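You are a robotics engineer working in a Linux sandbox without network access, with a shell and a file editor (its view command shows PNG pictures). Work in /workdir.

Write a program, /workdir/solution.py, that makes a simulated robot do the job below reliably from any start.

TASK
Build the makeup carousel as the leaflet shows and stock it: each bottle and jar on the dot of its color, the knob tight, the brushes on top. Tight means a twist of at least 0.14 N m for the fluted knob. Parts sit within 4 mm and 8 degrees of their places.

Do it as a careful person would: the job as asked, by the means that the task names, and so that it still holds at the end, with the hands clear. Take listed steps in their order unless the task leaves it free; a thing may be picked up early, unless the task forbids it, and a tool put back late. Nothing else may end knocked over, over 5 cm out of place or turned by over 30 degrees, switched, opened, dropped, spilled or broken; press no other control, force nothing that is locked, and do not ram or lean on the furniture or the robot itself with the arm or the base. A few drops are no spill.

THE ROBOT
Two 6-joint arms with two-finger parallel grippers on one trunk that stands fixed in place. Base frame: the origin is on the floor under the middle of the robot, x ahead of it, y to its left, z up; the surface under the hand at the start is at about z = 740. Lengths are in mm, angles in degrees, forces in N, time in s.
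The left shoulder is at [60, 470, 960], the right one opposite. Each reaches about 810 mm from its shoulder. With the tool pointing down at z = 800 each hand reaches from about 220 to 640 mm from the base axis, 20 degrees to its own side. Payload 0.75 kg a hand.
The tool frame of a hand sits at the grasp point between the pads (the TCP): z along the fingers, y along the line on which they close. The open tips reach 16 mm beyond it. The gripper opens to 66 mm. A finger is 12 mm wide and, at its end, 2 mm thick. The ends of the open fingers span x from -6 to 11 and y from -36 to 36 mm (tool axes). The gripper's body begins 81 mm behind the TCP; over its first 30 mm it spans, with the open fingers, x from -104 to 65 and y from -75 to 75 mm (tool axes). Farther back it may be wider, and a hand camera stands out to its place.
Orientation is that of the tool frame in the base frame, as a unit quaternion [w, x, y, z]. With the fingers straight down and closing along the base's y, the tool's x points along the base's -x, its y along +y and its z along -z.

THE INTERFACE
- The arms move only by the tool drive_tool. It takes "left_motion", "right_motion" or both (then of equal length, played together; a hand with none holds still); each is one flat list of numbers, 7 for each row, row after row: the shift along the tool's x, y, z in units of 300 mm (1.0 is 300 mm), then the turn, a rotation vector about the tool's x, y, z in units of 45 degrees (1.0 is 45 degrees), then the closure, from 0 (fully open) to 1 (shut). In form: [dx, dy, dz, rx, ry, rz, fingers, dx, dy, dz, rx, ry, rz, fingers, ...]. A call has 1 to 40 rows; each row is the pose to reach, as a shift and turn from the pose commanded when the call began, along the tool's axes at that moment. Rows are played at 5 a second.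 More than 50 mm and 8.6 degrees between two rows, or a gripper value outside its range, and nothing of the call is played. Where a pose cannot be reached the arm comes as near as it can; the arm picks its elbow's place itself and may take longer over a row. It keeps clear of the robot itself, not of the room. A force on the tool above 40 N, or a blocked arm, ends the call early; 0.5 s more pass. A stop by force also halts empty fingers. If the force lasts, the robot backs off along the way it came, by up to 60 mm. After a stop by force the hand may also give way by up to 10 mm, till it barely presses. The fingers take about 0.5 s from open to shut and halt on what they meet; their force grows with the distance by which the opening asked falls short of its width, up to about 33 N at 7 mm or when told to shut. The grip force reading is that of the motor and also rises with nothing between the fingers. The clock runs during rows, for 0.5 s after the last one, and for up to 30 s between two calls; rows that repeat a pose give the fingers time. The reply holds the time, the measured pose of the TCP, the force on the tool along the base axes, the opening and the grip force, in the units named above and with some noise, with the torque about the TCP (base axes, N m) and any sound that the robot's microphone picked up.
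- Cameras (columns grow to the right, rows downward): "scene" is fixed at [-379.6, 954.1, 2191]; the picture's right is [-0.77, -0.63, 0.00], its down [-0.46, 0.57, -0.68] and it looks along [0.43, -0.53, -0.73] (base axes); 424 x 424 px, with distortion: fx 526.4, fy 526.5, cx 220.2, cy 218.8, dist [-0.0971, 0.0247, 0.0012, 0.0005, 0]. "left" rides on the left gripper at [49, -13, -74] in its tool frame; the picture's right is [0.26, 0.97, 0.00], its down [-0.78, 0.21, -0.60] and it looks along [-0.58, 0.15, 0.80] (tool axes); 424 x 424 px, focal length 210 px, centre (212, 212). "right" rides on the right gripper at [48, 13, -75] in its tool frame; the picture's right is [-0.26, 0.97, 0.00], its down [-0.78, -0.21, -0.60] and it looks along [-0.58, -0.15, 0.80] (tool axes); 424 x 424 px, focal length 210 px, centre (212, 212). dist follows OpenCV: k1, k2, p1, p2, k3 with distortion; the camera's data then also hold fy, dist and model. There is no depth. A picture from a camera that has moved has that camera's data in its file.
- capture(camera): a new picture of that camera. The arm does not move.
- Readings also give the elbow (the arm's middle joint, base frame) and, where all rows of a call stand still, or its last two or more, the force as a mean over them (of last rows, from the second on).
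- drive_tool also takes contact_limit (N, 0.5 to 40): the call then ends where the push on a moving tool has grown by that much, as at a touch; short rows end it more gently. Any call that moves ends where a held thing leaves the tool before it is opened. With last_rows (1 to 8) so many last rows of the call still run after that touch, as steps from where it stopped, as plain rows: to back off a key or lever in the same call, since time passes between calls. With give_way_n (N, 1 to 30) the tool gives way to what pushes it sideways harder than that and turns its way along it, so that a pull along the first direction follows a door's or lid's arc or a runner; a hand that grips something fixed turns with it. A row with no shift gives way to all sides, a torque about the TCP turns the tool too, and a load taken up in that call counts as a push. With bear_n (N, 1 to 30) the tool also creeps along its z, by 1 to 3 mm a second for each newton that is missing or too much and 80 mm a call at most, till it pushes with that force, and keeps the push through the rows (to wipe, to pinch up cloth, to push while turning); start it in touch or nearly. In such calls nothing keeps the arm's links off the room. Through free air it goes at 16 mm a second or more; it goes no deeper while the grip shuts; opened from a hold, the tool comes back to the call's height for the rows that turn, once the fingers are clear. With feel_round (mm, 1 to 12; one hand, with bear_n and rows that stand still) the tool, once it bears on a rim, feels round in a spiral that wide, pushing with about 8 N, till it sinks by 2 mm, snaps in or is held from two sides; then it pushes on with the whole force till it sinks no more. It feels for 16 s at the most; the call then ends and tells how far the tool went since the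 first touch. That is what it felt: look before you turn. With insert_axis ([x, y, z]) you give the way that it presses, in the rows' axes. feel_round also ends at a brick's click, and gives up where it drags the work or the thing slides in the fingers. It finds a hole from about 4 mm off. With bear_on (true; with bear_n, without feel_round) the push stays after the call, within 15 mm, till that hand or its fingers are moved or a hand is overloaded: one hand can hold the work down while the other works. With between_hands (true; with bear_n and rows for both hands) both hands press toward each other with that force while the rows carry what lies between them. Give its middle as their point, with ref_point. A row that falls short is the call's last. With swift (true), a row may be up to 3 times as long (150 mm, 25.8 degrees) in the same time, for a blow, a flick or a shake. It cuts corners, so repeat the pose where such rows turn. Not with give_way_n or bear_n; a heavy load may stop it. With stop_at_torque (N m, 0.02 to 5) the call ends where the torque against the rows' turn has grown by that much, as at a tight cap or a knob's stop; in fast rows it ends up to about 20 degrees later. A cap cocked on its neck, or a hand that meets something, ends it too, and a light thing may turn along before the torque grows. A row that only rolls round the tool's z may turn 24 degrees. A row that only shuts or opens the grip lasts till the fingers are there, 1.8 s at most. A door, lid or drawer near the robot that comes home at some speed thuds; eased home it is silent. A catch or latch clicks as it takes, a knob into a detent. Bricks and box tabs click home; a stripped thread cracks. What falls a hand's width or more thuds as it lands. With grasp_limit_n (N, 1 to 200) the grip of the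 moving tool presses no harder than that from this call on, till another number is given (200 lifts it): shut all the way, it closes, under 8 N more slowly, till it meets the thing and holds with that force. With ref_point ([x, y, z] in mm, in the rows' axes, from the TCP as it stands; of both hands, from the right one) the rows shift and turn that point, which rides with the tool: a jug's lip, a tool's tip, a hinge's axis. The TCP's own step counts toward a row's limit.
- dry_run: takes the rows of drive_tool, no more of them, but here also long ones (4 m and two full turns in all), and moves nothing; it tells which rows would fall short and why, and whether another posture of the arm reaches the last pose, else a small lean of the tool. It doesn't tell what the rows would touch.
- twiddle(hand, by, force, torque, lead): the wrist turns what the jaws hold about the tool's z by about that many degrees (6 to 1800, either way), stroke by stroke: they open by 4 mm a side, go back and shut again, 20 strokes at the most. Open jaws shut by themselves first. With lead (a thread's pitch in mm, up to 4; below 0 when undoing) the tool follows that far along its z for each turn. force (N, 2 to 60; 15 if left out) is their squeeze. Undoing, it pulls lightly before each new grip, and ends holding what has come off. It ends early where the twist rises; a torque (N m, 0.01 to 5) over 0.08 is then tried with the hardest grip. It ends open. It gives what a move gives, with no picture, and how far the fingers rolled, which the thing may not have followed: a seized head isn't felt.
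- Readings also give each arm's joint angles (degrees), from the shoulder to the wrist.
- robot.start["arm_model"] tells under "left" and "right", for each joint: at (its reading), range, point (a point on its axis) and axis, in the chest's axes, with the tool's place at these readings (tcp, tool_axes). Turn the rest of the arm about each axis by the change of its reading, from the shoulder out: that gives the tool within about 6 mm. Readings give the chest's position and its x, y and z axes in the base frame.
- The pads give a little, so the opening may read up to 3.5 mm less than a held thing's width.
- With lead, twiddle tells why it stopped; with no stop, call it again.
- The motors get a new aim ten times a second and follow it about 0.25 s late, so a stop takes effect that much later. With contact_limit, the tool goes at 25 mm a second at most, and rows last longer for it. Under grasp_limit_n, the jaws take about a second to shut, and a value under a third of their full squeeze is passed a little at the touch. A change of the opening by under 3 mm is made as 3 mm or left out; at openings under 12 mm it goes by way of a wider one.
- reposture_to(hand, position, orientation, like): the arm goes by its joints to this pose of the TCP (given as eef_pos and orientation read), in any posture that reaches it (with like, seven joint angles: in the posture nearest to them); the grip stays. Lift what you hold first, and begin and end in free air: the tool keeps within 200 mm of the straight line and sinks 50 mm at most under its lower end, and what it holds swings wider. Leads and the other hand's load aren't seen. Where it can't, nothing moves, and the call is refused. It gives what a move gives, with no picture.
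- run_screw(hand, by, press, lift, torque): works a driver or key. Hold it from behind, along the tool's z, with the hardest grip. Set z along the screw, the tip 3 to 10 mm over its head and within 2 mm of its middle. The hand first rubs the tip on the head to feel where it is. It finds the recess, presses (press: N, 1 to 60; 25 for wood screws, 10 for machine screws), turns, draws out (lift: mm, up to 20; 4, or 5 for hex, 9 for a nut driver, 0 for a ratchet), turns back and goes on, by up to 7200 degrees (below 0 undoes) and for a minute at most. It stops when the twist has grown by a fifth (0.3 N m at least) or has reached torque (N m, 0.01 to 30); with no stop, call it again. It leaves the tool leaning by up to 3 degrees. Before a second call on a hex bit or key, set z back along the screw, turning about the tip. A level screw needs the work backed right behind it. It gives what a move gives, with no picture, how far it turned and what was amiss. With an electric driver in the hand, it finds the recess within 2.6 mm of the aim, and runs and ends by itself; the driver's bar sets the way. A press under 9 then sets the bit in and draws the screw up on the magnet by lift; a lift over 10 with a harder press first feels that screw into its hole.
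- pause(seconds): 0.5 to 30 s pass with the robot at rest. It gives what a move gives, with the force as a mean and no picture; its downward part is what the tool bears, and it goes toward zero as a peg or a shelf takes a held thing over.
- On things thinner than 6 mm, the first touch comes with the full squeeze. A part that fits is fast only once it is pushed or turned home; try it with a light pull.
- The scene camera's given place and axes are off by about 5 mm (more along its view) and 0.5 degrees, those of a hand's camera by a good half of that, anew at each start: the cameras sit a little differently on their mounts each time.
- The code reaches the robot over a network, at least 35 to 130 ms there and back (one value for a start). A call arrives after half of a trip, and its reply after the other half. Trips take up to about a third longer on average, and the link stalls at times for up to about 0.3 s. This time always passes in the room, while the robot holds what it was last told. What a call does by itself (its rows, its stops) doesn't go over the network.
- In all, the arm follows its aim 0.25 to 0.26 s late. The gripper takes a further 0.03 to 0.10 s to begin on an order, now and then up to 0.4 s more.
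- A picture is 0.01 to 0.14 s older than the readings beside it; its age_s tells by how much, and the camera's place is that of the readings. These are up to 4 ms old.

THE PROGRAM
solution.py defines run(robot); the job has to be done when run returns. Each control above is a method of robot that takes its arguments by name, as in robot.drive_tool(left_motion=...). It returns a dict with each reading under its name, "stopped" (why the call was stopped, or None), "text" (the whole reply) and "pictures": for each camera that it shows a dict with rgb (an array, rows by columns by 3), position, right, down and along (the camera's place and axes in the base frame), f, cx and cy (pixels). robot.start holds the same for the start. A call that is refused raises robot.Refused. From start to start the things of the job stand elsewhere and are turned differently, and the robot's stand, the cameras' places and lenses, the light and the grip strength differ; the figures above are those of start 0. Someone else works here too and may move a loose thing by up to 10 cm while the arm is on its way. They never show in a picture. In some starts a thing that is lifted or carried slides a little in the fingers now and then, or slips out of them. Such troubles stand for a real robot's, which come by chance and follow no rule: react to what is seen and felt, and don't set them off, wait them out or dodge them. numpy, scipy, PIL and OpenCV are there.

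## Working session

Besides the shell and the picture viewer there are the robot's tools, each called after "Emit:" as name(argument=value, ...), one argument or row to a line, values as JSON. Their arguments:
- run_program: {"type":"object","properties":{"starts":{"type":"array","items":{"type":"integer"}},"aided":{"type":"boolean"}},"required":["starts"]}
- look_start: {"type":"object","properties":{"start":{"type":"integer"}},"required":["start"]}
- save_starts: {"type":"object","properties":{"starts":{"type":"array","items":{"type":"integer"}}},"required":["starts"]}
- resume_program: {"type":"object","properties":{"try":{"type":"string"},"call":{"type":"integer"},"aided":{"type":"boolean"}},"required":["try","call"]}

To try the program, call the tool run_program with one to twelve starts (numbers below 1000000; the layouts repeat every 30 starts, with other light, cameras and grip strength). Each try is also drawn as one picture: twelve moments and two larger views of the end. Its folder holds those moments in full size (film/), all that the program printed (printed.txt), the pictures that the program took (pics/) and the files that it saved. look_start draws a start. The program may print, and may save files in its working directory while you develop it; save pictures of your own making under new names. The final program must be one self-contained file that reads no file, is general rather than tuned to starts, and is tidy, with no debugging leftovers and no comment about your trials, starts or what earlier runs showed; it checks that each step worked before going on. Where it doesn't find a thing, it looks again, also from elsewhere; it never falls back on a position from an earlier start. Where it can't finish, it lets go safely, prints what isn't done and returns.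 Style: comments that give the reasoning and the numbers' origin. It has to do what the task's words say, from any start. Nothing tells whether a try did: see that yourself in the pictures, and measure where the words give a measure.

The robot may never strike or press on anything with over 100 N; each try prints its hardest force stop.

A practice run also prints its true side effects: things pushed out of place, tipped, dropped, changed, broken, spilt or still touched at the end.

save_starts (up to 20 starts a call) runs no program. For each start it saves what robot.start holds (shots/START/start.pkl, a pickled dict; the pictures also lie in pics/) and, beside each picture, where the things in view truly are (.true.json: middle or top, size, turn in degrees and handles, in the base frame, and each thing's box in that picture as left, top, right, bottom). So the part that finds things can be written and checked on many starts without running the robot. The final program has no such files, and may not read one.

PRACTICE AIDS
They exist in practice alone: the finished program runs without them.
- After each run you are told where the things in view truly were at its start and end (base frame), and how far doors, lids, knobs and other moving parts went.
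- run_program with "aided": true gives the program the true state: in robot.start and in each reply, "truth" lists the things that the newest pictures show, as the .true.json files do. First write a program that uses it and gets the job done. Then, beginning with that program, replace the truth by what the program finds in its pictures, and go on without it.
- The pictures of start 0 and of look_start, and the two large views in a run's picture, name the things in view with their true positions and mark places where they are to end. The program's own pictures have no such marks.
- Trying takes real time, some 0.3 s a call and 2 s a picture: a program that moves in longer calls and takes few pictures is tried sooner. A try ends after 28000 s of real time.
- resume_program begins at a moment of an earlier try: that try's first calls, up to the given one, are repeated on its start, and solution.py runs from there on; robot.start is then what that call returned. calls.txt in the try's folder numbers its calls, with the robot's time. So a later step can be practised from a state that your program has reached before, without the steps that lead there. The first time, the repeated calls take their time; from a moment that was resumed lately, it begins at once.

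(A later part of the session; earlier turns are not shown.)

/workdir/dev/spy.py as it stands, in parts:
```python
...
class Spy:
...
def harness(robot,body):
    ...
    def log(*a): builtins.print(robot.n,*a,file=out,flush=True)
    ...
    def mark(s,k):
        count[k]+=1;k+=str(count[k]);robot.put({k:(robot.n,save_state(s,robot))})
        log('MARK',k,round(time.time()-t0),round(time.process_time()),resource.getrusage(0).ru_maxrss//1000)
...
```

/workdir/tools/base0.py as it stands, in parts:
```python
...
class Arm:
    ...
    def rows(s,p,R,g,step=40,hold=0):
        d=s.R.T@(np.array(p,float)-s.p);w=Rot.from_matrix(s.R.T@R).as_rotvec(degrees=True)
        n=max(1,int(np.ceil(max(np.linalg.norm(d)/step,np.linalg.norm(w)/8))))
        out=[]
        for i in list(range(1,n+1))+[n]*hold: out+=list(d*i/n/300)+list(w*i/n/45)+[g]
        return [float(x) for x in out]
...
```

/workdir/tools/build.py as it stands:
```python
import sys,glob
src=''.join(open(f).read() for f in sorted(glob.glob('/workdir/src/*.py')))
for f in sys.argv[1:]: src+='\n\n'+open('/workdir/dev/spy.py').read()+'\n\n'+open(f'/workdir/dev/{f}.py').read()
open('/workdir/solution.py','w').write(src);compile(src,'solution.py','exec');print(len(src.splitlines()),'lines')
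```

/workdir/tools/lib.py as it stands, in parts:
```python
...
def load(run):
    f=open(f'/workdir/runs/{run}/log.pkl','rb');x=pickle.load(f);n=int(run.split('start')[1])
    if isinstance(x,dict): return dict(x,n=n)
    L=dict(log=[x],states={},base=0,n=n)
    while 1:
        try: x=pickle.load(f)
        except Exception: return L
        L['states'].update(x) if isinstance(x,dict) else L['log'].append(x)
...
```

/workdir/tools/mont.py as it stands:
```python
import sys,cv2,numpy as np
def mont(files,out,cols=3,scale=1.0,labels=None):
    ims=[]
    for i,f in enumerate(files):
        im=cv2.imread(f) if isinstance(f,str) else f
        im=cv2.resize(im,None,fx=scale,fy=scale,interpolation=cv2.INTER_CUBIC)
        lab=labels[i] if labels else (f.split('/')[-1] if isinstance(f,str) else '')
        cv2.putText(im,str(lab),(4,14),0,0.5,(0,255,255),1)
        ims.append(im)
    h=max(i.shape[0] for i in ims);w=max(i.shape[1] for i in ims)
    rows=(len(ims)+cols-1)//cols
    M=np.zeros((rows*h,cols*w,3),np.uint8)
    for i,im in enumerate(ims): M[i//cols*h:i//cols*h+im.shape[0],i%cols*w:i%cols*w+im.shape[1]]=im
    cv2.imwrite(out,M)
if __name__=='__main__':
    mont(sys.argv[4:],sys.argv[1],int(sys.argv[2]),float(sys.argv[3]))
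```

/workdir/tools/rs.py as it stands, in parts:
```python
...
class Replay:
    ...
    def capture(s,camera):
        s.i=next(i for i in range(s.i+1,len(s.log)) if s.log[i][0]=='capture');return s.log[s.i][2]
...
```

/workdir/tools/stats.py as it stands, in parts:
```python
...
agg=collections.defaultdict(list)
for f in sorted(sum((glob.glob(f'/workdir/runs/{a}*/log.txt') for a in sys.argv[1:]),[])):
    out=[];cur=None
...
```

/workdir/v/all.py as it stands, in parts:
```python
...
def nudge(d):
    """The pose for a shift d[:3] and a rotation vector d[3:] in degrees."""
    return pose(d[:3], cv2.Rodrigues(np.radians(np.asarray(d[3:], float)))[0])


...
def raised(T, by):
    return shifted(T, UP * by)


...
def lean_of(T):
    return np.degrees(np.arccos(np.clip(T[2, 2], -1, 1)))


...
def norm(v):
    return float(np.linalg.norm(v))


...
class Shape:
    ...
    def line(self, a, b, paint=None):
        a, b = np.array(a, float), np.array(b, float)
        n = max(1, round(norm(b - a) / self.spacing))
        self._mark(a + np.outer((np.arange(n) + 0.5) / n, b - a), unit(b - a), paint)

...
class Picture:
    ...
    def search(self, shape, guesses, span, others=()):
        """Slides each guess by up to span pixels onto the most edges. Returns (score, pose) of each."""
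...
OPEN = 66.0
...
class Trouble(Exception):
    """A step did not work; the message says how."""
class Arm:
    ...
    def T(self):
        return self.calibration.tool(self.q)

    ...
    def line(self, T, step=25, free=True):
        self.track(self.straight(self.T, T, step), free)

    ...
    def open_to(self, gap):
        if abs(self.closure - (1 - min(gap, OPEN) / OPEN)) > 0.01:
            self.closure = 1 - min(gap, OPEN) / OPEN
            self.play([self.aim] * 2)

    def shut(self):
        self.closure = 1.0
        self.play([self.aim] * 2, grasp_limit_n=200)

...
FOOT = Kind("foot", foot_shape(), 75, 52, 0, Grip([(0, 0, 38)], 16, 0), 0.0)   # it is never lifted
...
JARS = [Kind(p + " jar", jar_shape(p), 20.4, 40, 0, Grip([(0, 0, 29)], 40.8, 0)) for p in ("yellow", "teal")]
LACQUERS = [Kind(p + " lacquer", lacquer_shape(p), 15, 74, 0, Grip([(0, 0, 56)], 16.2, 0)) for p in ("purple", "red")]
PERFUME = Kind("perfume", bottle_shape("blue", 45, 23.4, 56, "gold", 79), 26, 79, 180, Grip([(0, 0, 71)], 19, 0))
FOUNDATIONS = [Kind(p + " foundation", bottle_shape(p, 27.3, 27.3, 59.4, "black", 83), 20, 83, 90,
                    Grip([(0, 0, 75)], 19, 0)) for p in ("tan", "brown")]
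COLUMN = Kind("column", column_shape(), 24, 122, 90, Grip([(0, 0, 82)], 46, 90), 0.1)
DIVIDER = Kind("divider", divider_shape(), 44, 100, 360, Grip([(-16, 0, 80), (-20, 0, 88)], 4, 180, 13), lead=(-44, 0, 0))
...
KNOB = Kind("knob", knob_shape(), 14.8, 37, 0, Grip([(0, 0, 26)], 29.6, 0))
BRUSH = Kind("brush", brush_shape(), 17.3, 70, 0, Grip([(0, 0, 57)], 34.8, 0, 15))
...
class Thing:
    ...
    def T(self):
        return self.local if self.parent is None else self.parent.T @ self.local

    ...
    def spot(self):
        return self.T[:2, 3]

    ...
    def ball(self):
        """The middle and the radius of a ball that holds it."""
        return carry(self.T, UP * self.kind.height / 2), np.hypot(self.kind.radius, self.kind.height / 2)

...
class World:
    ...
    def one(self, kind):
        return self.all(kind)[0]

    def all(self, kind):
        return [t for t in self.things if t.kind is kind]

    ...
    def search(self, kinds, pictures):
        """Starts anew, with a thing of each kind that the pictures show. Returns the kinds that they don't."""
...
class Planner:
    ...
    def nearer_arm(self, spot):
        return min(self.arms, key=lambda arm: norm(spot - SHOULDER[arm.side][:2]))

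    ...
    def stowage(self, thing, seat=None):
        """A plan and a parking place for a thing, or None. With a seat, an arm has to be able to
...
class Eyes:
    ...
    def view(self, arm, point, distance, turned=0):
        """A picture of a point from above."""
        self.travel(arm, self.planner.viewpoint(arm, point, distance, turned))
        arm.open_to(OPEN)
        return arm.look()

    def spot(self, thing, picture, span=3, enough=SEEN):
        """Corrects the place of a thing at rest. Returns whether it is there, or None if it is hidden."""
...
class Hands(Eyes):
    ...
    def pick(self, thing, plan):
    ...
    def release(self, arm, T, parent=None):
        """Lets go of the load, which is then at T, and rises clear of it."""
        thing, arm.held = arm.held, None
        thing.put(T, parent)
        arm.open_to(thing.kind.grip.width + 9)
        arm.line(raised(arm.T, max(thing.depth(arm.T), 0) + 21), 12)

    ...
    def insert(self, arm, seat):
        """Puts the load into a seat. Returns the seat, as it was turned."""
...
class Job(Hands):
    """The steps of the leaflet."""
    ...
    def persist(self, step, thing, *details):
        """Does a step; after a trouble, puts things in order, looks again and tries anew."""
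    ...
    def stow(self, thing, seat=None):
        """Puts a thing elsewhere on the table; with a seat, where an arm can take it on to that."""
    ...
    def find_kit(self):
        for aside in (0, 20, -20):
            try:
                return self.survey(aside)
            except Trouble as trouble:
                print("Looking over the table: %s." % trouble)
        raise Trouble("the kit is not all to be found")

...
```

```bash
cd /workdir; grep -H -E "slipped|fallen|not where it was|had been moved" runs/03[1-5]*/log.txt | sed -E 's/runs\///; s/\/log.txt//; s/SAY//' | cut -c1-130 | awk '{k=$1; sub(/:.*/,"",k); if(c[k]++<3) print}'; ls runs/031_start0
```

```text
031_start0:194  the yellow jar is not where it was; trying again
031_start11:80  the glide ring slipped out of the fingers; trying again
031_start11:135  the foot slipped out of the fingers; trying again
031_start11:239  the teal jar is not where it was; trying again
031_start12:120  the foot is not where it was; trying again
031_start12:126  the foot is not where it was; trying again
031_start12:132  the foot is not where it was; trying again
031_start24:96  the foot is not where it was; trying again
031_start24:126  the glide ring is not where it was; trying again
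031_start24:634  the deck is not where it was; trying again
031_start26:92  the glide ring is not where it was; trying again
031_start26:98  the glide ring is not where it was; trying again
031_start26:145  the glide ring is not where it was; trying again
031_start4:106  the foot slipped out of the fingers; trying again
031_start4:338  the brown foundation is not where it was; trying again
031_start6:108  the foot is not where it was; trying again
031_start8:317  the purple lacquer slipped out of the fingers; trying again
031_start9:53  the teal jar is not where it was; trying again
032_start1:214  Try 1 with the yellow jar: the yellow jar is not where it was.
032_start12:214  Try 1 with the yellow jar: the yellow jar is not where it was.
032_start12:483  Try 1 with the divider: the divider is not where it was.
032_start2:221  Try 1 with the yellow jar: the yellow jar slipped out of the fingers.
032_start4:54  Try 1 with the teal jar: the teal jar is not where it was.
032_start4:142  Try 1 with the glide ring: the glide ring slipped out of the fingers.
032_start4:477  Try 1 with the divider: the divider is not where it was.
032_start6:464  Try 1 with the divider: the divider is not where it was.
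033_start24:159  Try 1 with the turntable: the turntable slipped out of the fingers.
033_start24:675  Try 1 with the knob: the knob slipped out of the fingers.
033_start34:800  Try 5 with the divider: the rack is not where it was.
033_start9:638  Try 5 with the divider: the rack is not where it was.
034_start15:161  Try 1 with the turntable: the turntable slipped out of the fingers.
034_start17:54  Try 1 with the deck: the deck is not where it was.
034_start17:1098  Try 1 with the brush: the brush has fallen onto the table.
034_start22:160  Try 1 with the glide ring: the glide ring is not where it was.
034_start34:80  Try 1 with the knob: the knob is not where it was.
034_start9:694  Try 1 with the knob: the knob is not where it was.
035_start13:175  Try 1 with the turntable: the turntable is not where it was.
035_start18:592  Try 1 with the deck: the deck is not where it was.
035_start7:125  Try 1 with the glide ring: the foot is not where it was.
035_start7:168  Try 2 with the glide ring: the foot had been moved.
calls.txt
film
film.png
log.pkl
log.txt
pics
printed.txt
solution.py
```

```bash
cd /workdir; cat > v/e7.py <<'E'
import sys,re;sys.path.insert(0,'/workdir/tools')
from lib import *
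for run,n in (('031_start11',80),('031_start11',135),('031_start4',106),('031_start8',317),('032_start2',221),('032_start4',142),('033_start24',159),('033_start24',675),('034_start15',161)):
    L=load(run)['log'];print(run,n)
    for i in range(n-4,n+1):
        k,kw,r=L[i]
        if k=='drive_tool':
            s=[a for a in kw if 'motion' in a][0][:-7];rows=np.reshape(kw[s+'_motion'],(-1,7))
            print('  ',i,r['time'],len(rows),r[s+'_eef_pos'],r[s+'_finger_gap'],r[s+'_grip_force'],r['stopped'],[l for l in r['text'].splitlines() if re.search('sound|hear|thud|left the|leaves',l)], (np.linalg.norm(rows[:8,:3],axis=1)*300).round() if r['stopped'] else '')
E
python3 v/e7.py
```

```text
Traceback (most recent call last):
  File "/workdir/v/e7.py", line 4, in <module>
    L=load(run)['log'];print(run,n)
      ~~~~^^^^^
  File "/workdir/tools/lib.py", line 26, in load
    f=open(f'/workdir/runs/{run}/log.pkl','rb');x=pickle.load(f);n=int(run.split('start')[1])
FileNotFoundError: [Errno 2] No such file or directory: '/workdir/runs/031_start11/log.pkl'
```

```bash
cd /workdir; sed -i "s/^    L=load(run)\['log'\];print(run,n)/    try: L=load(run)['log'];print(run,n)\n    except Exception: continue/" v/e7.py; python3 v/e7.py
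```

```text
031_start4 106
   102 245.4 9 [496.3, -5.4, 777.8] 38.0 0.1 None [] 
   103 246.8 2 [495.8, -5.3, 777.0] 15.5 25.0 None [] 
   104 251.6 20 [415.0, -34.5, 772.3] 15.6 25.2 None [] 
   105 255.6 17 [347.2, -44.0, 774.2] 0.0 20.5 stopped in row 14 (right hand): the held thing left the tool; the commanded pose is now the measured one ['stopped in row 14 (right hand): the held thing left the tool; the commanded pose is now the measured one'] [ 7. 14. 20. 26. 32. 38. 43. 48.]
031_start8 317
   313 756.3 3 [411.2, -474.8, 832.2] 38.8 0.1 None [] 
   314 758.7 8 [412.7, -474.9, 805.0] 38.8 0.0 None [] 
   315 760.1 2 [412.5, -475.2, 804.8] 16.0 32.6 None [] 
   316 762.6 20 [410.4, -475.5, 885.0] 0.0 25.8 stopped in row 5 (right hand): the held thing left the tool; the commanded pose is now the measured one ['stopped in row 5 (right hand): the held thing left the tool; the commanded pose is now the measured one'] [ 19.  30.  49.  72.  97. 121. 140. 153.]
032_start2 221
   217 431.3 2 [456.2, -456.2, 782.7] 62.8 0.0 None [] 
   218 432.2 2 [456.2, -456.8, 782.7] 62.8 0.0 None [] 
   219 433.4 2 [455.9, -457.3, 782.7] 39.5 33.3 None [] 
   220 436.1 20 [453.1, -459.9, 915.8] 0.0 22.5 stopped in row 8 (right hand): the held thing left the tool; the commanded pose is now the measured one ['stopped in row 8 (right hand): the held thing left the tool; the commanded pose is now the measured one'] [ 12.  26.  45.  68.  93. 117. 136. 149.]
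032_start4 142
   138 314.4 5 [315.6, -167.1, 757.7] 65.5 0.1 None [] 
   139 315.4 2 [314.0, -166.1, 757.4] 65.5 0.0 None [] 
   140 317.1 2 [314.2, -166.1, 757.5] 53.4 25.2 None [] 
   141 319.4 20 [312.4, -166.7, 850.8] 0.0 18.1 stopped in row 6 (right hand): the held thing left the tool; the commanded pose is now the measured one ['stopped in row 6 (right hand): the held thing left the tool; the commanded pose is now the measured one'] [ 13.  27.  46.  69.  94. 117. 136. 149.]
033_start24 159
   155 328.5 8 [423.6, 334.4, 768.5] 45.4 0.1 None [] 
   156 329.5 2 [421.9, 337.1, 767.4] 45.4 0.0 None [] 
   157 330.7 2 [421.5, 337.1, 767.3] 23.8 32.7 None [] 
   158 333.4 20 [422.9, 338.1, 839.8] 0.0 25.8 stopped in row 7 (left hand): the held thing left the tool; the commanded pose is now the measured one ['stopped in row 7 (left hand): the held thing left the tool; the commanded pose is now the measured one'] [14. 29. 38. 47. 59. 70. 83. 95.]
033_start24 675
   671 1138.2 7 [372.1, -438.7, 772.2] 51.8 0.1 None [] 
   672 1139.2 2 [372.2, -440.7, 772.3] 51.8 0.0 None [] 
   673 1140.4 2 [373.3, -440.6, 772.1] 28.4 32.9 None [] 
   674 1142.6 20 [376.2, -443.0, 841.9] 0.0 23.4 stopped in row 5 (right hand): the held thing left the tool; the commanded pose is now the measured one ['stopped in row 5 (right hand): the held thing left the tool; the commanded pose is now the measured one'] [ 12.  24.  43.  67.  92. 116. 135. 148.]
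034_start15 161
   157 344.0 2 [448.4, 319.0, 766.5] 46.5 0.0 None [] 
   158 345.0 2 [449.6, 321.1, 766.4] 46.5 0.2 None [] 
   159 346.2 2 [449.5, 321.0, 766.3] 23.7 32.9 None [] 
   160 350.2 20 [452.3, 322.3, 912.0] 0.0 22.8 stopped in row 15 (left hand): the held thing left the tool; the commanded pose is now the measured one ['heard: thud', 'stopped in row 15 (left hand): the held thing left the tool; the commanded pose is now the measured one'] [ 8. 17. 31. 41. 50. 62. 74. 86.]
```

```bash
cd /workdir; python3 - <<'E'
import sys;sys.path.insert(0,'/workdir/tools')
from lib import *
L=load('035_start5')['log']
for t in L[0][2]['truth'][:4]: print(t)
print([ (i,len(r.get('truth') or [])) for i,(k,kw,r) in enumerate(L[:12])])
E
cat > dev/drop.py <<'E'
def tell(job,robot,thing):
    r=robot.capture(camera='scene');word=thing.name.split()[-1]
    job.log('TRUTH',[(t['name'],t['centre'],t.get('size'),t.get('turn')) for t in r.get('truth') or [] if word in t['name'] and norm(np.subtract(t['centre'][:2],thing.spot))<220],'MODEL',thing.ball[0],round(lean_of(thing.T)))
def drop(job,thing,plan,h,tilt,rs):
    job.pick(thing,plan);arm=plan.arm
    arm.line(raised(arm.T,h),20)
    a=rs.uniform(0,6.28)
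    if tilt: arm.line(arm.T@nudge((0,0,0,tilt*np.cos(a),tilt*np.sin(a),0)),20)
    arm.open_to(OPEN);arm.line(raised(arm.T,40),20,free=False) if 0 else None
    held,arm.held=arm.held,None;held.local=held.local
    arm.line(raised(arm.T,60),20);arm.shut();arm.held=held
def run(robot):
    def body(robot):
        job=Job(robot);job.find_kit();job.mark('survey');w=job.world
        rs=np.random.RandomState(int(abs(w.one(FOOT).spot[0])*10))
        kinds=[LACQUERS[rs.randint(2)],FOUNDATIONS[rs.randint(2)],PERFUME,COLUMN,BRUSH,KNOB,JARS[rs.randint(2)]]
        for i in rs.permutation(len(kinds))[:5]:
            thing=w.all(kinds[i])[0];n=[0];h,tilt=rs.uniform(40,110),rs.uniform(15,30)+25*(kinds[i] in JARS or kinds[i] is KNOB)
            def step(thing):
                n[0]+=1
                if n[0]==1:
                    drop(job,thing,job.planner.stowage(thing)[0],h,tilt,rs);tell(job,robot,thing)
                    raise Trouble('dropped')
                tell(job,robot,thing);job.mark('found')
                for _ in range(2):
                    if thing.lies: job.stow(thing)
                if thing.lies: raise Trouble('still lies')
                if not job.spot(thing,job.view(job.planner.nearer_arm(thing.spot),thing.T[:3,3],260),8): raise Trouble('does not stand')
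            job.log('TEST',thing.name,round(h),round(tilt))
            try: job.persist(step,thing);job.log('RESULT ok',thing.name,n[0])
            except Trouble as e:
                job.log('RESULT failed',thing.name,e)
                for arm in job.arms:
                    if arm.held: job.release(arm,arm.held.T)
            tell(job,robot,thing);job.mark('tested')
        for thing,h in zip(rs.permutation(w.all(DIVIDER))[:2],(rs.uniform(20,45),rs.uniform(45,120))):
            try:
                plan=job.planner.plan(thing,thing.home);job.log('TEST divider',round(h),round(180-lean_of(plan.grasp)))
                drop(job,thing,plan,h,0,rs);job.release(plan.arm,thing.home.T,thing.home.host);tell(job,robot,thing)
                for a in(0,70,-70): job.view(plan.arm,thing.T[:3,3],300,a)
                job.mark('divider')
            except Trouble as e: job.log('RESULT divider',e)
    harness(robot,body)
E
python3 tools/build.py drop
```

```text
{'name': 'carousel foot', 'centre': [512.0, 113.0, 766.0], 'size': [150.0, 150.0, 52.0], 'yaw': -6.0, 'tilt': 0, 'foot_top_z': [740.0, 792.0]}
{'name': 'glide ring', 'centre': [359.0, 166.0, 746.0], 'size': [56.0, 56.0, 12.0], 'yaw': 2.0, 'tilt': 0, 'foot_top_z': [740.0, 752.0]}
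{'name': 'big turntable', 'centre': [466.0, 489.0, 759.0], 'size': [226.0, 226.0, 38.0], 'yaw': 177.0, 'tilt': 0, 'foot_top_z': [740.0, 778.0]}
{'name': 'nail lacquer', 'centre': [252.0, -96.0, 777.0], 'size': [30.0, 30.0, 74.0], 'yaw': -23.0, 'tilt': 0, 'foot_top_z': [740.0, 814.0]}
[(0, 16), (1, 16), (2, 16), (3, 16), (4, 16), (5, 16), (6, 16), (7, 16), (8, 16), (9, 16), (10, 16), (11, 16)]
2607 lines
```

```bash
cd /workdir; sed -i "s/t.get('size'),t.get('turn'))/t.get('yaw'),t.get('tilt'))/" dev/drop.py; python3 tools/build.py drop; rm -f runs/031_*/log.pkl runs/032_*/log.pkl
```

```text
2607 lines
```

Emit:
run_program(
  starts=[0,3,8,12,21,28],
  aided=true,
)

```text
start 0: the program ran to its end; ended at 1151 s after 644 calls; force stops 0; side effects: none; picture: runs/037_start0/film.png
truly, at the start (base frame, mm): carousel foot middle [556.0, -73.0, 766.0], turned -91.0 degrees; glide ring middle [406.0, -239.0, 746.0], turned -111.0 degrees; big turntable middle [445.0, 191.0, 759.0], turned -89.0 degrees; nail lacquer middle [319.0, -371.0, 777.0], turned -127.0 degrees; nail lacquer middle [334.0, -449.0, 777.0], turned 37.0 degrees; balm jar middle [421.0, -139.0, 760.0], turned 176.0 degrees; balm jar middle [526.0, -587.0, 760.0], turned 145.0 degrees; foundation bottle middle [298.0, -202.0, 781.0], turned 89.0 degrees; foundation bottle middle [244.0, -381.0, 781.0], turned -79.0 degrees; perfume bottle middle [356.0, -519.0, 779.0], turned -39.0 degrees; grooved column middle [286.0, -44.0, 801.0], turned -9.0 degrees; divider middle [491.0, -403.0, 794.0], turned 0.0 degrees; divider middle [491.0, -431.0, 794.0], turned 180.0 degrees; divider middle [491.0, -459.0, 794.0], turned 0.0 degrees; divider middle [491.0, -487.0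, 794.0], turned 180.0 degrees; top deck middle [555.0, -294.0, 750.0], turned 174.0 degrees
truly, at the end (base frame, mm): carousel foot middle [556.0, -73.0, 766.0], turned -91.0 degrees; glide ring middle [395.0, -270.0, 746.0], turned -73.0 degrees; big turntable middle [445.0, 191.0, 759.0], turned -89.0 degrees; nail lacquer middle [419.0, -420.0, 755.0], turned 19.0 degrees; nail lacquer middle [334.0, -626.0, 777.0], turned 168.0 degrees; balm jar middle [421.0, -139.0, 760.0], turned 176.0 degrees; balm jar middle [528.0, -587.0, 760.0], turned 145.0 degrees; foundation bottle middle [298.0, -202.0, 781.0], turned 89.0 degrees; foundation bottle middle [224.0, -406.0, 781.0], turned -97.0 degrees; perfume bottle middle [444.0, -642.0, 779.0], turned 16.0 degrees; grooved column middle [286.0, -44.0, 801.0], turned -9.0 degrees; divider middle [491.0, -403.0, 794.0], turned 0.0 degrees; divider middle [491.0, -431.0, 794.0], turned 180.0 degrees; divider middle [491.0, -459.0, 794.0], turned 0.0 degrees; divider middle [490.0, -487.0, 794.0], turned 180.0 degrees; top deck middle [564.0, -269.0, 750.0], turned 180.0 degrees
346 Try 1 with the brush: dropped.
389 Try 2 with the brush: still lies.
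430 Try 3 with the brush: still lies.
471 Try 4 with the brush: still lies.
510 Try 5 with the brush: still lies.
549 Try 6 with the brush: still lies.
589 Try 7 with the brush: still lies.

start 3: the program ran to its end; ended at 1768 s after 886 calls; force stops 0; side effects: none; picture: runs/037_start3/film.png
truly, at the start (base frame, mm): carousel foot middle [396.0, 32.0, 766.0], turned -87.0 degrees; glide ring middle [212.0, -146.0, 746.0], turned -68.0 degrees; big turntable middle [439.0, 253.0, 759.0], turned -1.0 degrees; nail lacquer middle [423.0, -485.0, 777.0], turned 162.0 degrees; nail lacquer middle [385.0, -288.0, 777.0], turned -174.0 degrees; balm jar middle [352.0, -118.0, 760.0], turned 167.0 degrees; balm jar middle [247.0, -40.0, 760.0], turned 152.0 degrees; foundation bottle middle [428.0, -92.0, 781.0], turned 103.0 degrees; foundation bottle middle [388.0, -197.0, 781.0], turned -57.0 degrees; perfume bottle middle [516.0, -491.0, 779.0], turned 14.0 degrees; grooved column middle [209.0, 247.0, 801.0], turned -108.0 degrees; divider middle [582.0, -317.0, 794.0], turned -32.0 degrees; divider middle [567.0, -340.0, 794.0], turned 148.0 degrees; divider middle [552.0, -364.0, 794.0], turned -32.0 degrees; divider middle [537.0, -388.0, 794.0], turned 148.0 degrees; top deck middle [565.0, -159.0, 750.0], turned 67.0 degrees
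truly, at the end (base frame, mm): carousel foot middle [396.0, 32.0, 766.0], turned -87.0 degrees; glide ring middle [212.0, -146.0, 746.0], turned -68.0 degrees; big turntable middle [434.0, 273.0, 759.0], turned 0.0 degrees; nail lacquer middle [344.0, -493.0, 755.0], turned -87.0 degrees; nail lacquer middle [387.0, -325.0, 777.0], turned 47.0 degrees; balm jar middle [328.0, -115.0, 760.0], turned 171.0 degrees; balm jar middle [255.0, -38.0, 760.0], turned 153.0 degrees; foundation bottle middle [428.0, -92.0, 781.0], turned 103.0 degrees; foundation bottle middle [388.0, -197.0, 781.0], turned -57.0 degrees; perfume bottle middle [412.0, -473.0, 763.0], turned 168.0 degrees; grooved column middle [236.0, 370.0, 763.0], turned 81.0 degrees; divider middle [581.0, -317.0, 794.0], turned -32.0 degrees; divider middle [566.0, -340.0, 794.0], turned 148.0 degrees; divider middle [551.0, -363.0, 794.0], turned -32.0 degrees; divider middle [537.0, -388.0, 794.0], turned 148.0 degrees; top deck middle [565.0, -159.0, 750.0], turned 67.0 degrees
685 Try 1 with the column: dropped.
711 Try 2 with the column: there is no way to move the column.
734 Try 3 with the column: there is no way to move the column.
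758 Try 4 with the column: there is no way to move the column.
784 Try 5 with the column: there is no way to move the column.
808 Try 6 with the column: there is no way to move the column.
831 Try 7 with the column: there is no way to move the column.

start 8: the program ran to its end; ended at 377 s after 214 calls; force stops 0; side effects: none; picture: runs/037_start8/film.png
truly, at the start (base frame, mm): carousel foot middle [607.0, 108.0, 766.0], turned 81.0 degrees; glide ring middle [368.0, -98.0, 746.0], turned 149.0 degrees; big turntable middle [581.0, 392.0, 759.0], turned -97.0 degrees; nail lacquer middle [448.0, 5.0, 777.0], turned -80.0 degrees; nail lacquer middle [550.0, -39.0, 777.0], turned -48.0 degrees; balm jar middle [494.0, -407.0, 760.0], turned 72.0 degrees; balm jar middle [344.0, -257.0, 760.0], turned -110.0 degrees; foundation bottle middle [481.0, -174.0, 781.0], turned -111.0 degrees; foundation bottle middle [474.0, -272.0, 781.0], turned -130.0 degrees; perfume bottle middle [401.0, -187.0, 779.0], turned -10.0 degrees; grooved column middle [376.0, 153.0, 801.0], turned 164.0 degrees; divider middle [636.0, -326.0, 794.0], turned 4.0 degrees; divider middle [638.0, -354.0, 794.0], turned -176.0 degrees; divider middle [640.0, -382.0, 794.0], turned 4.0 degrees; divider middle [642.0, -410.0, 794.0], turned -176.0 degrees; top deck middle [670.0, -194.0, 750.0], turned -103.0 degrees
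truly, at the end (base frame, mm): carousel foot middle [607.0, 108.0, 766.0], turned 81.0 degrees; glide ring middle [368.0, -98.0, 746.0], turned 149.0 degrees; big turntable middle [581.0, 392.0, 759.0], turned -97.0 degrees; nail lacquer middle [448.0, 5.0, 777.0], turned -80.0 degrees; nail lacquer middle [542.0, -32.0, 777.0], turned -47.0 degrees; balm jar middle [494.0, -407.0, 760.0], turned 72.0 degrees; balm jar middle [344.0, -257.0, 760.0], turned -110.0 degrees; foundation bottle middle [379.0, -189.0, 754.0], turned -12.0 degrees; foundation bottle middle [474.0, -273.0, 781.0], turned -126.0 degrees; perfume bottle middle [395.0, -476.0, 779.0], turned -17.0 degrees; grooved column middle [394.0, 144.0, 801.0], turned 165.0 degrees; divider middle [636.0, -326.0, 794.0], turned 4.0 degrees; divider middle [638.0, -354.0, 794.0], turned -176.0 degrees; divider middle [640.0, -382.0, 794.0], turned 4.0 degrees; divider middle [642.0, -410.0, 794.0], turned -176.0 degrees; top deck middle [670.0, -194.0, 750.0], turned -103.0 degrees
189 Try 1 with the tan foundation: the right arm cannot reach there.
194 Try 2 with the tan foundation: does not stand.
198 Try 3 with the tan foundation: does not stand.
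202 Try 4 with the tan foundation: does not stand.
206 Try 5 with the tan foundation: does not stand.
210 Try 6 with the tan foundation: does not stand.
212 Try 7 with the tan foundation: no free way for the right arm.

start 12: the program ran to its end; ended at 767 s after 405 calls; force stops 0; side effects: none; picture: runs/037_start12/film.png
truly, at the start (base frame, mm): carousel foot middle [418.0, 81.0, 766.0], turned -77.0 degrees; glide ring middle [241.0, -57.0, 746.0], turned 91.0 degrees; big turntable middle [473.0, 314.0, 759.0], turned -91.0 degrees; nail lacquer middle [335.0, -270.0, 777.0], turned -92.0 degrees; nail lacquer middle [379.0, -110.0, 777.0], turned 126.0 degrees; balm jar middle [340.0, -200.0, 760.0], turned -35.0 degrees; balm jar middle [344.0, -404.0, 760.0], turned -79.0 degrees; foundation bottle middle [459.0, -389.0, 781.0], turned 40.0 degrees; foundation bottle middle [463.0, -65.0, 781.0], turned -151.0 degrees; perfume bottle middle [406.0, -487.0, 779.0], turned -91.0 degrees; grooved column middle [272.0, 49.0, 801.0], turned -74.0 degrees; divider middle [577.0, -319.0, 794.0], turned 28.0 degrees; divider middle [591.0, -344.0, 794.0], turned -152.0 degrees; divider middle [604.0, -369.0, 794.0], turned 28.0 degrees; divider middle [617.0, -393.0, 794.0], turned -152.0 degrees; top deck middle [603.0, -156.0, 750.0], turned 166.0 degrees
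truly, at the end (base frame, mm): carousel foot middle [418.0, 81.0, 766.0], turned -77.0 degrees; glide ring middle [237.0, -62.0, 746.0], turned 93.0 degrees; big turntable middle [474.0, 314.0, 759.0], turned -91.0 degrees; nail lacquer middle [335.0, -270.0, 777.0], turned -92.0 degrees; nail lacquer middle [379.0, -110.0, 777.0], turned 126.0 degrees; balm jar middle [340.0, -200.0, 760.0], turned -35.0 degrees; balm jar middle [348.0, -474.0, 760.0], turned -105.0 degrees; foundation bottle middle [483.0, -488.0, 781.0], turned -1.0 degrees; foundation bottle middle [463.0, -65.0, 781.0], turned -151.0 degrees; perfume bottle middle [422.0, -382.0, 779.0], turned 2.0 degrees; grooved column middle [268.0, 50.0, 801.0], turned -104.0 degrees; divider middle [578.0, -319.0, 794.0], turned 28.0 degrees; divider middle [589.0, -340.0, 794.0], turned -152.0 degrees; divider middle [596.0, -356.0, 802.0], turned 28.0 degrees; divider middle [617.0, -393.0, 794.0], turned -152.0 degrees; top deck middle [603.0, -156.0, 750.0], turned 166.0 degrees
133 Try 1 with the yellow jar: the yellow jar slipped out of the fingers.
161 Try 1 with the brush: dropped.
186 Try 2 with the brush: there is no way to move the brush.
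235 Try 1 with the perfume: dropped.
264 Try 2 with the perfume: there is no way to move the perfume.
288 Try 3 with the perfume: there is no way to move the perfume.
337 Try 1 with the knob: dropped.

start 21: the program ran to its end; ended at 1363 s after 633 calls; force stops 0; side effects: none; picture: runs/037_start21/film.png
truly, at the start (base frame, mm): carousel foot middle [543.0, 269.0, 766.0], turned 79.0 degrees; glide ring middle [356.0, 161.0, 746.0], turned 12.0 degrees; big turntable middle [511.0, 544.0, 759.0], turned 171.0 degrees; nail lacquer middle [392.0, -26.0, 777.0], turned 150.0 degrees; nail lacquer middle [340.0, -400.0, 777.0], turned -10.0 degrees; balm jar middle [548.0, 96.0, 760.0], turned -166.0 degrees; balm jar middle [313.0, -231.0, 760.0], turned -121.0 degrees; foundation bottle middle [381.0, -229.0, 781.0], turned 37.0 degrees; foundation bottle middle [433.0, -380.0, 781.0], turned -3.0 degrees; perfume bottle middle [378.0, -95.0, 779.0], turned -114.0 degrees; grooved column middle [310.0, 329.0, 801.0], turned -10.0 degrees; divider middle [545.0, -235.0, 794.0], turned 31.0 degrees; divider middle [559.0, -259.0, 794.0], turned -149.0 degrees; divider middle [574.0, -283.0, 794.0], turned 31.0 degrees; divider middle [588.0, -308.0, 794.0], turned -149.0 degrees; top deck middle [581.0, -48.0, 750.0], turned -143.0 degrees
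truly, at the end (base frame, mm): carousel foot middle [543.0, 269.0, 766.0], turned 79.0 degrees; glide ring middle [355.0, 160.0, 746.0], turned 11.0 degrees; big turntable middle [511.0, 544.0, 759.0], turned 171.0 degrees; nail lacquer middle [393.0, -10.0, 777.0], turned 149.0 degrees; nail lacquer middle [340.0, -400.0, 777.0], turned -10.0 degrees; balm jar middle [548.0, 96.0, 760.0], turned -166.0 degrees; balm jar middle [326.0, -207.0, 760.0], turned -131.0 degrees; foundation bottle middle [413.0, -178.0, 781.0], turned 135.0 degrees; foundation bottle middle [433.0, -380.0, 781.0], turned -3.0 degrees; perfume bottle middle [387.0, -89.0, 763.0], turned 76.0 degrees; grooved column middle [325.0, 286.0, 801.0], turned -150.0 degrees; divider middle [542.0, -232.0, 794.0], turned 31.0 degrees; divider middle [557.0, -255.0, 794.0], turned -149.0 degrees; divider middle [573.0, -284.0, 794.0], turned 31.0 degrees; divider middle [588.0, -308.0, 794.0], turned -149.0 degrees; top deck middle [581.0, -48.0, 750.0], turned -143.0 degrees
281 Try 3 with the perfume: the perfume is not to be found.
337 Try 4 with the perfume: the perfume is not to be found.
394 Try 5 with the perfume: the perfume is not to be found.
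450 Try 6 with the perfume: the perfume is not to be found.
507 Try 7 with the perfume: the perfume is not to be found.
524 Try 1 with the tan foundation: dropped.
572 Try 1 with the yellow jar: dropped.

start 28: the program ran to its end; ended at 575 s after 240 calls; force stops 0; side effects: car column on the floor; picture: runs/037_start28/film.png
truly, at the start (base frame, mm): carousel foot middle [527.0, 46.0, 766.0], turned -93.0 degrees; glide ring middle [341.0, 24.0, 746.0], turned -70.0 degrees; big turntable middle [513.0, 398.0, 759.0], turned -33.0 degrees; nail lacquer middle [299.0, -474.0, 777.0], turned 58.0 degrees; nail lacquer middle [419.0, -138.0, 777.0], turned -141.0 degrees; balm jar middle [313.0, -84.0, 760.0], turned -69.0 degrees; balm jar middle [522.0, -494.0, 760.0], turned -174.0 degrees; foundation bottle middle [511.0, -163.0, 781.0], turned 4.0 degrees; foundation bottle middle [406.0, -72.0, 781.0], turned -125.0 degrees; perfume bottle middle [308.0, -331.0, 779.0], turned 135.0 degrees; grooved column middle [310.0, 207.0, 801.0], turned 115.0 degrees; divider middle [543.0, -322.0, 794.0], turned 4.0 degrees; divider middle [545.0, -350.0, 794.0], turned -176.0 degrees; divider middle [546.0, -378.0, 794.0], turned 4.0 degrees; divider middle [548.0, -406.0, 794.0], turned -176.0 degrees; top deck middle [680.0, -145.0, 750.0], turned 122.0 degrees
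truly, at the end (base frame, mm): carousel foot middle [527.0, 46.0, 766.0], turned -93.0 degrees; glide ring middle [341.0, 24.0, 746.0], turned -70.0 degrees; big turntable middle [505.0, 391.0, 759.0], turned 0.0 degrees; nail lacquer middle [299.0, -474.0, 777.0], turned 58.0 degrees; nail lacquer middle [419.0, -138.0, 777.0], turned -141.0 degrees; balm jar middle [313.0, -84.0, 760.0], turned -69.0 degrees; balm jar middle [522.0, -494.0, 760.0], turned -174.0 degrees; foundation bottle middle [511.0, -163.0, 781.0], turned 4.0 degrees; foundation bottle middle [406.0, -72.0, 781.0], turned -125.0 degrees; perfume bottle middle [308.0, -331.0, 779.0], turned 135.0 degrees; grooved column middle [266.0, 229.0, 22.0], turned 104.0 degrees; divider middle [543.0, -322.0, 794.0], turned 4.0 degrees; divider middle [545.0, -350.0, 794.0], turned -176.0 degrees; divider middle [546.0, -378.0, 794.0], turned 4.0 degrees; divider middle [548.0, -406.0, 794.0], turned -176.0 degrees; top deck middle [680.0, -145.0, 750.0], turned 122.0 degrees
63 Try 1 with the column: dropped.
123 Try 2 with the column: the column is not to be found.
147 Try 3 with the column: there is no way to move the column.
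176 Try 4 with the column: there is no way to move the column.
233 Try 5 with the column: the column is not to be found.
END IndexError('list index out of range') ['persist', 'recover', 'find_again', 'found']
```

```bash
cd /workdir && ls && wc -l src/*.py && ls runs | tail -20 && cat dev/drop.py && cat tools/build.py
```

```text
dev
pics
runs
shots
solution.py
src
start0
tools
v
   117 src/a_head.py
   157 src/b_shape.py
   198 src/c_parts.py
   199 src/d_view.py
    87 src/e_kin.py
    89 src/f_cal.py
   192 src/g_arm.py
   197 src/h_find.py
   257 src/i_world.py
   308 src/j_plan.py
   383 src/k_hands.py
   334 src/l_job.py
  2518 total
034_start3
034_start34
034_start9
035_start13
035_start14
035_start16
035_start18
035_start19
035_start21
035_start23
035_start25
035_start5
035_start7
036_start25
037_start0
037_start12
037_start21
037_start28
037_start3
037_start8
def tell(job,robot,thing):
    r=robot.capture(camera='scene');word=thing.name.split()[-1]
    job.log('TRUTH',[(t['name'],t['centre'],t.get('yaw'),t.get('tilt')) for t in r.get('truth') or [] if word in t['name'] and norm(np.subtract(t['centre'][:2],thing.spot))<220],'MODEL',thing.ball[0],round(lean_of(thing.T)))
def drop(job,thing,plan,h,tilt,rs):
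    job.pick(thing,plan);arm=plan.arm
    arm.line(raised(arm.T,h),20)
    a=rs.uniform(0,6.28)
    if tilt: arm.line(arm.T@nudge((0,0,0,tilt*np.cos(a),tilt*np.sin(a),0)),20)
    arm.open_to(OPEN);arm.line(raised(arm.T,40),20,free=False) if 0 else None
    held,arm.held=arm.held,None;held.local=held.local
    arm.line(raised(arm.T,60),20);arm.shut();arm.held=held
def run(robot):
    def body(robot):
        job=Job(robot);job.find_kit();job.mark('survey');w=job.world
        rs=np.random.RandomState(int(abs(w.one(FOOT).spot[0])*10))
        kinds=[LACQUERS[rs.randint(2)],FOUNDATIONS[rs.randint(2)],PERFUME,COLUMN,BRUSH,KNOB,JARS[rs.randint(2)]]
        for i in rs.permutation(len(kinds))[:5]:
            thing=w.all(kinds[i])[0];n=[0];h,tilt=rs.uniform(40,110),rs.uniform(15,30)+25*(kinds[i] in JARS or kinds[i] is KNOB)
            def step(thing):
                n[0]+=1
                if n[0]==1:
                    drop(job,thing,job.planner.stowage(thing)[0],h,tilt,rs);tell(job,robot,thing)
                    raise Trouble('dropped')
                tell(job,robot,thing);job.mark('found')
                for _ in range(2):
                    if thing.lies: job.stow(thing)
                if thing.lies: raise Trouble('still lies')
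                if not job.spot(thing,job.view(job.planner.nearer_arm(thing.spot),thing.T[:3,3],260),8): raise Trouble('does not stand')
            job.log('TEST',thing.name,round(h),round(tilt))
            try: job.persist(step,thing);job.log('RESULT ok',thing.name,n[0])
            except Trouble as e:
                job.log('RESULT failed',thing.name,e)
                for arm in job.arms:
                    if arm.held: job.release(arm,arm.held.T)
            tell(job,robot,thing);job.mark('tested')
        for thing,h in zip(rs.permutation(w.all(DIVIDER))[:2],(rs.uniform(20,45),rs.uniform(45,120))):
            try:
                plan=job.planner.plan(thing,thing.home);job.log('TEST divider',round(h),round(180-lean_of(plan.grasp)))
                drop(job,thing,plan,h,0,rs);job.release(plan.arm,thing.home.T,thing.home.host);tell(job,robot,thing)
                for a in(0,70,-70): job.view(plan.arm,thing.T[:3,3],300,a)
                job.mark('divider')
            except Trouble as e: job.log('RESULT divider',e)
    harness(robot,body)
import sys,glob
src=''.join(open(f).read() for f in sorted(glob.glob('/workdir/src/*.py')))
for f in sys.argv[1:]: src+='\n\n'+open('/workdir/dev/spy.py').read()+'\n\n'+open(f'/workdir/dev/{f}.py').read()
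open('/workdir/solution.py','w').write(src);compile(src,'solution.py','exec');print(len(src.splitlines()),'lines')
```

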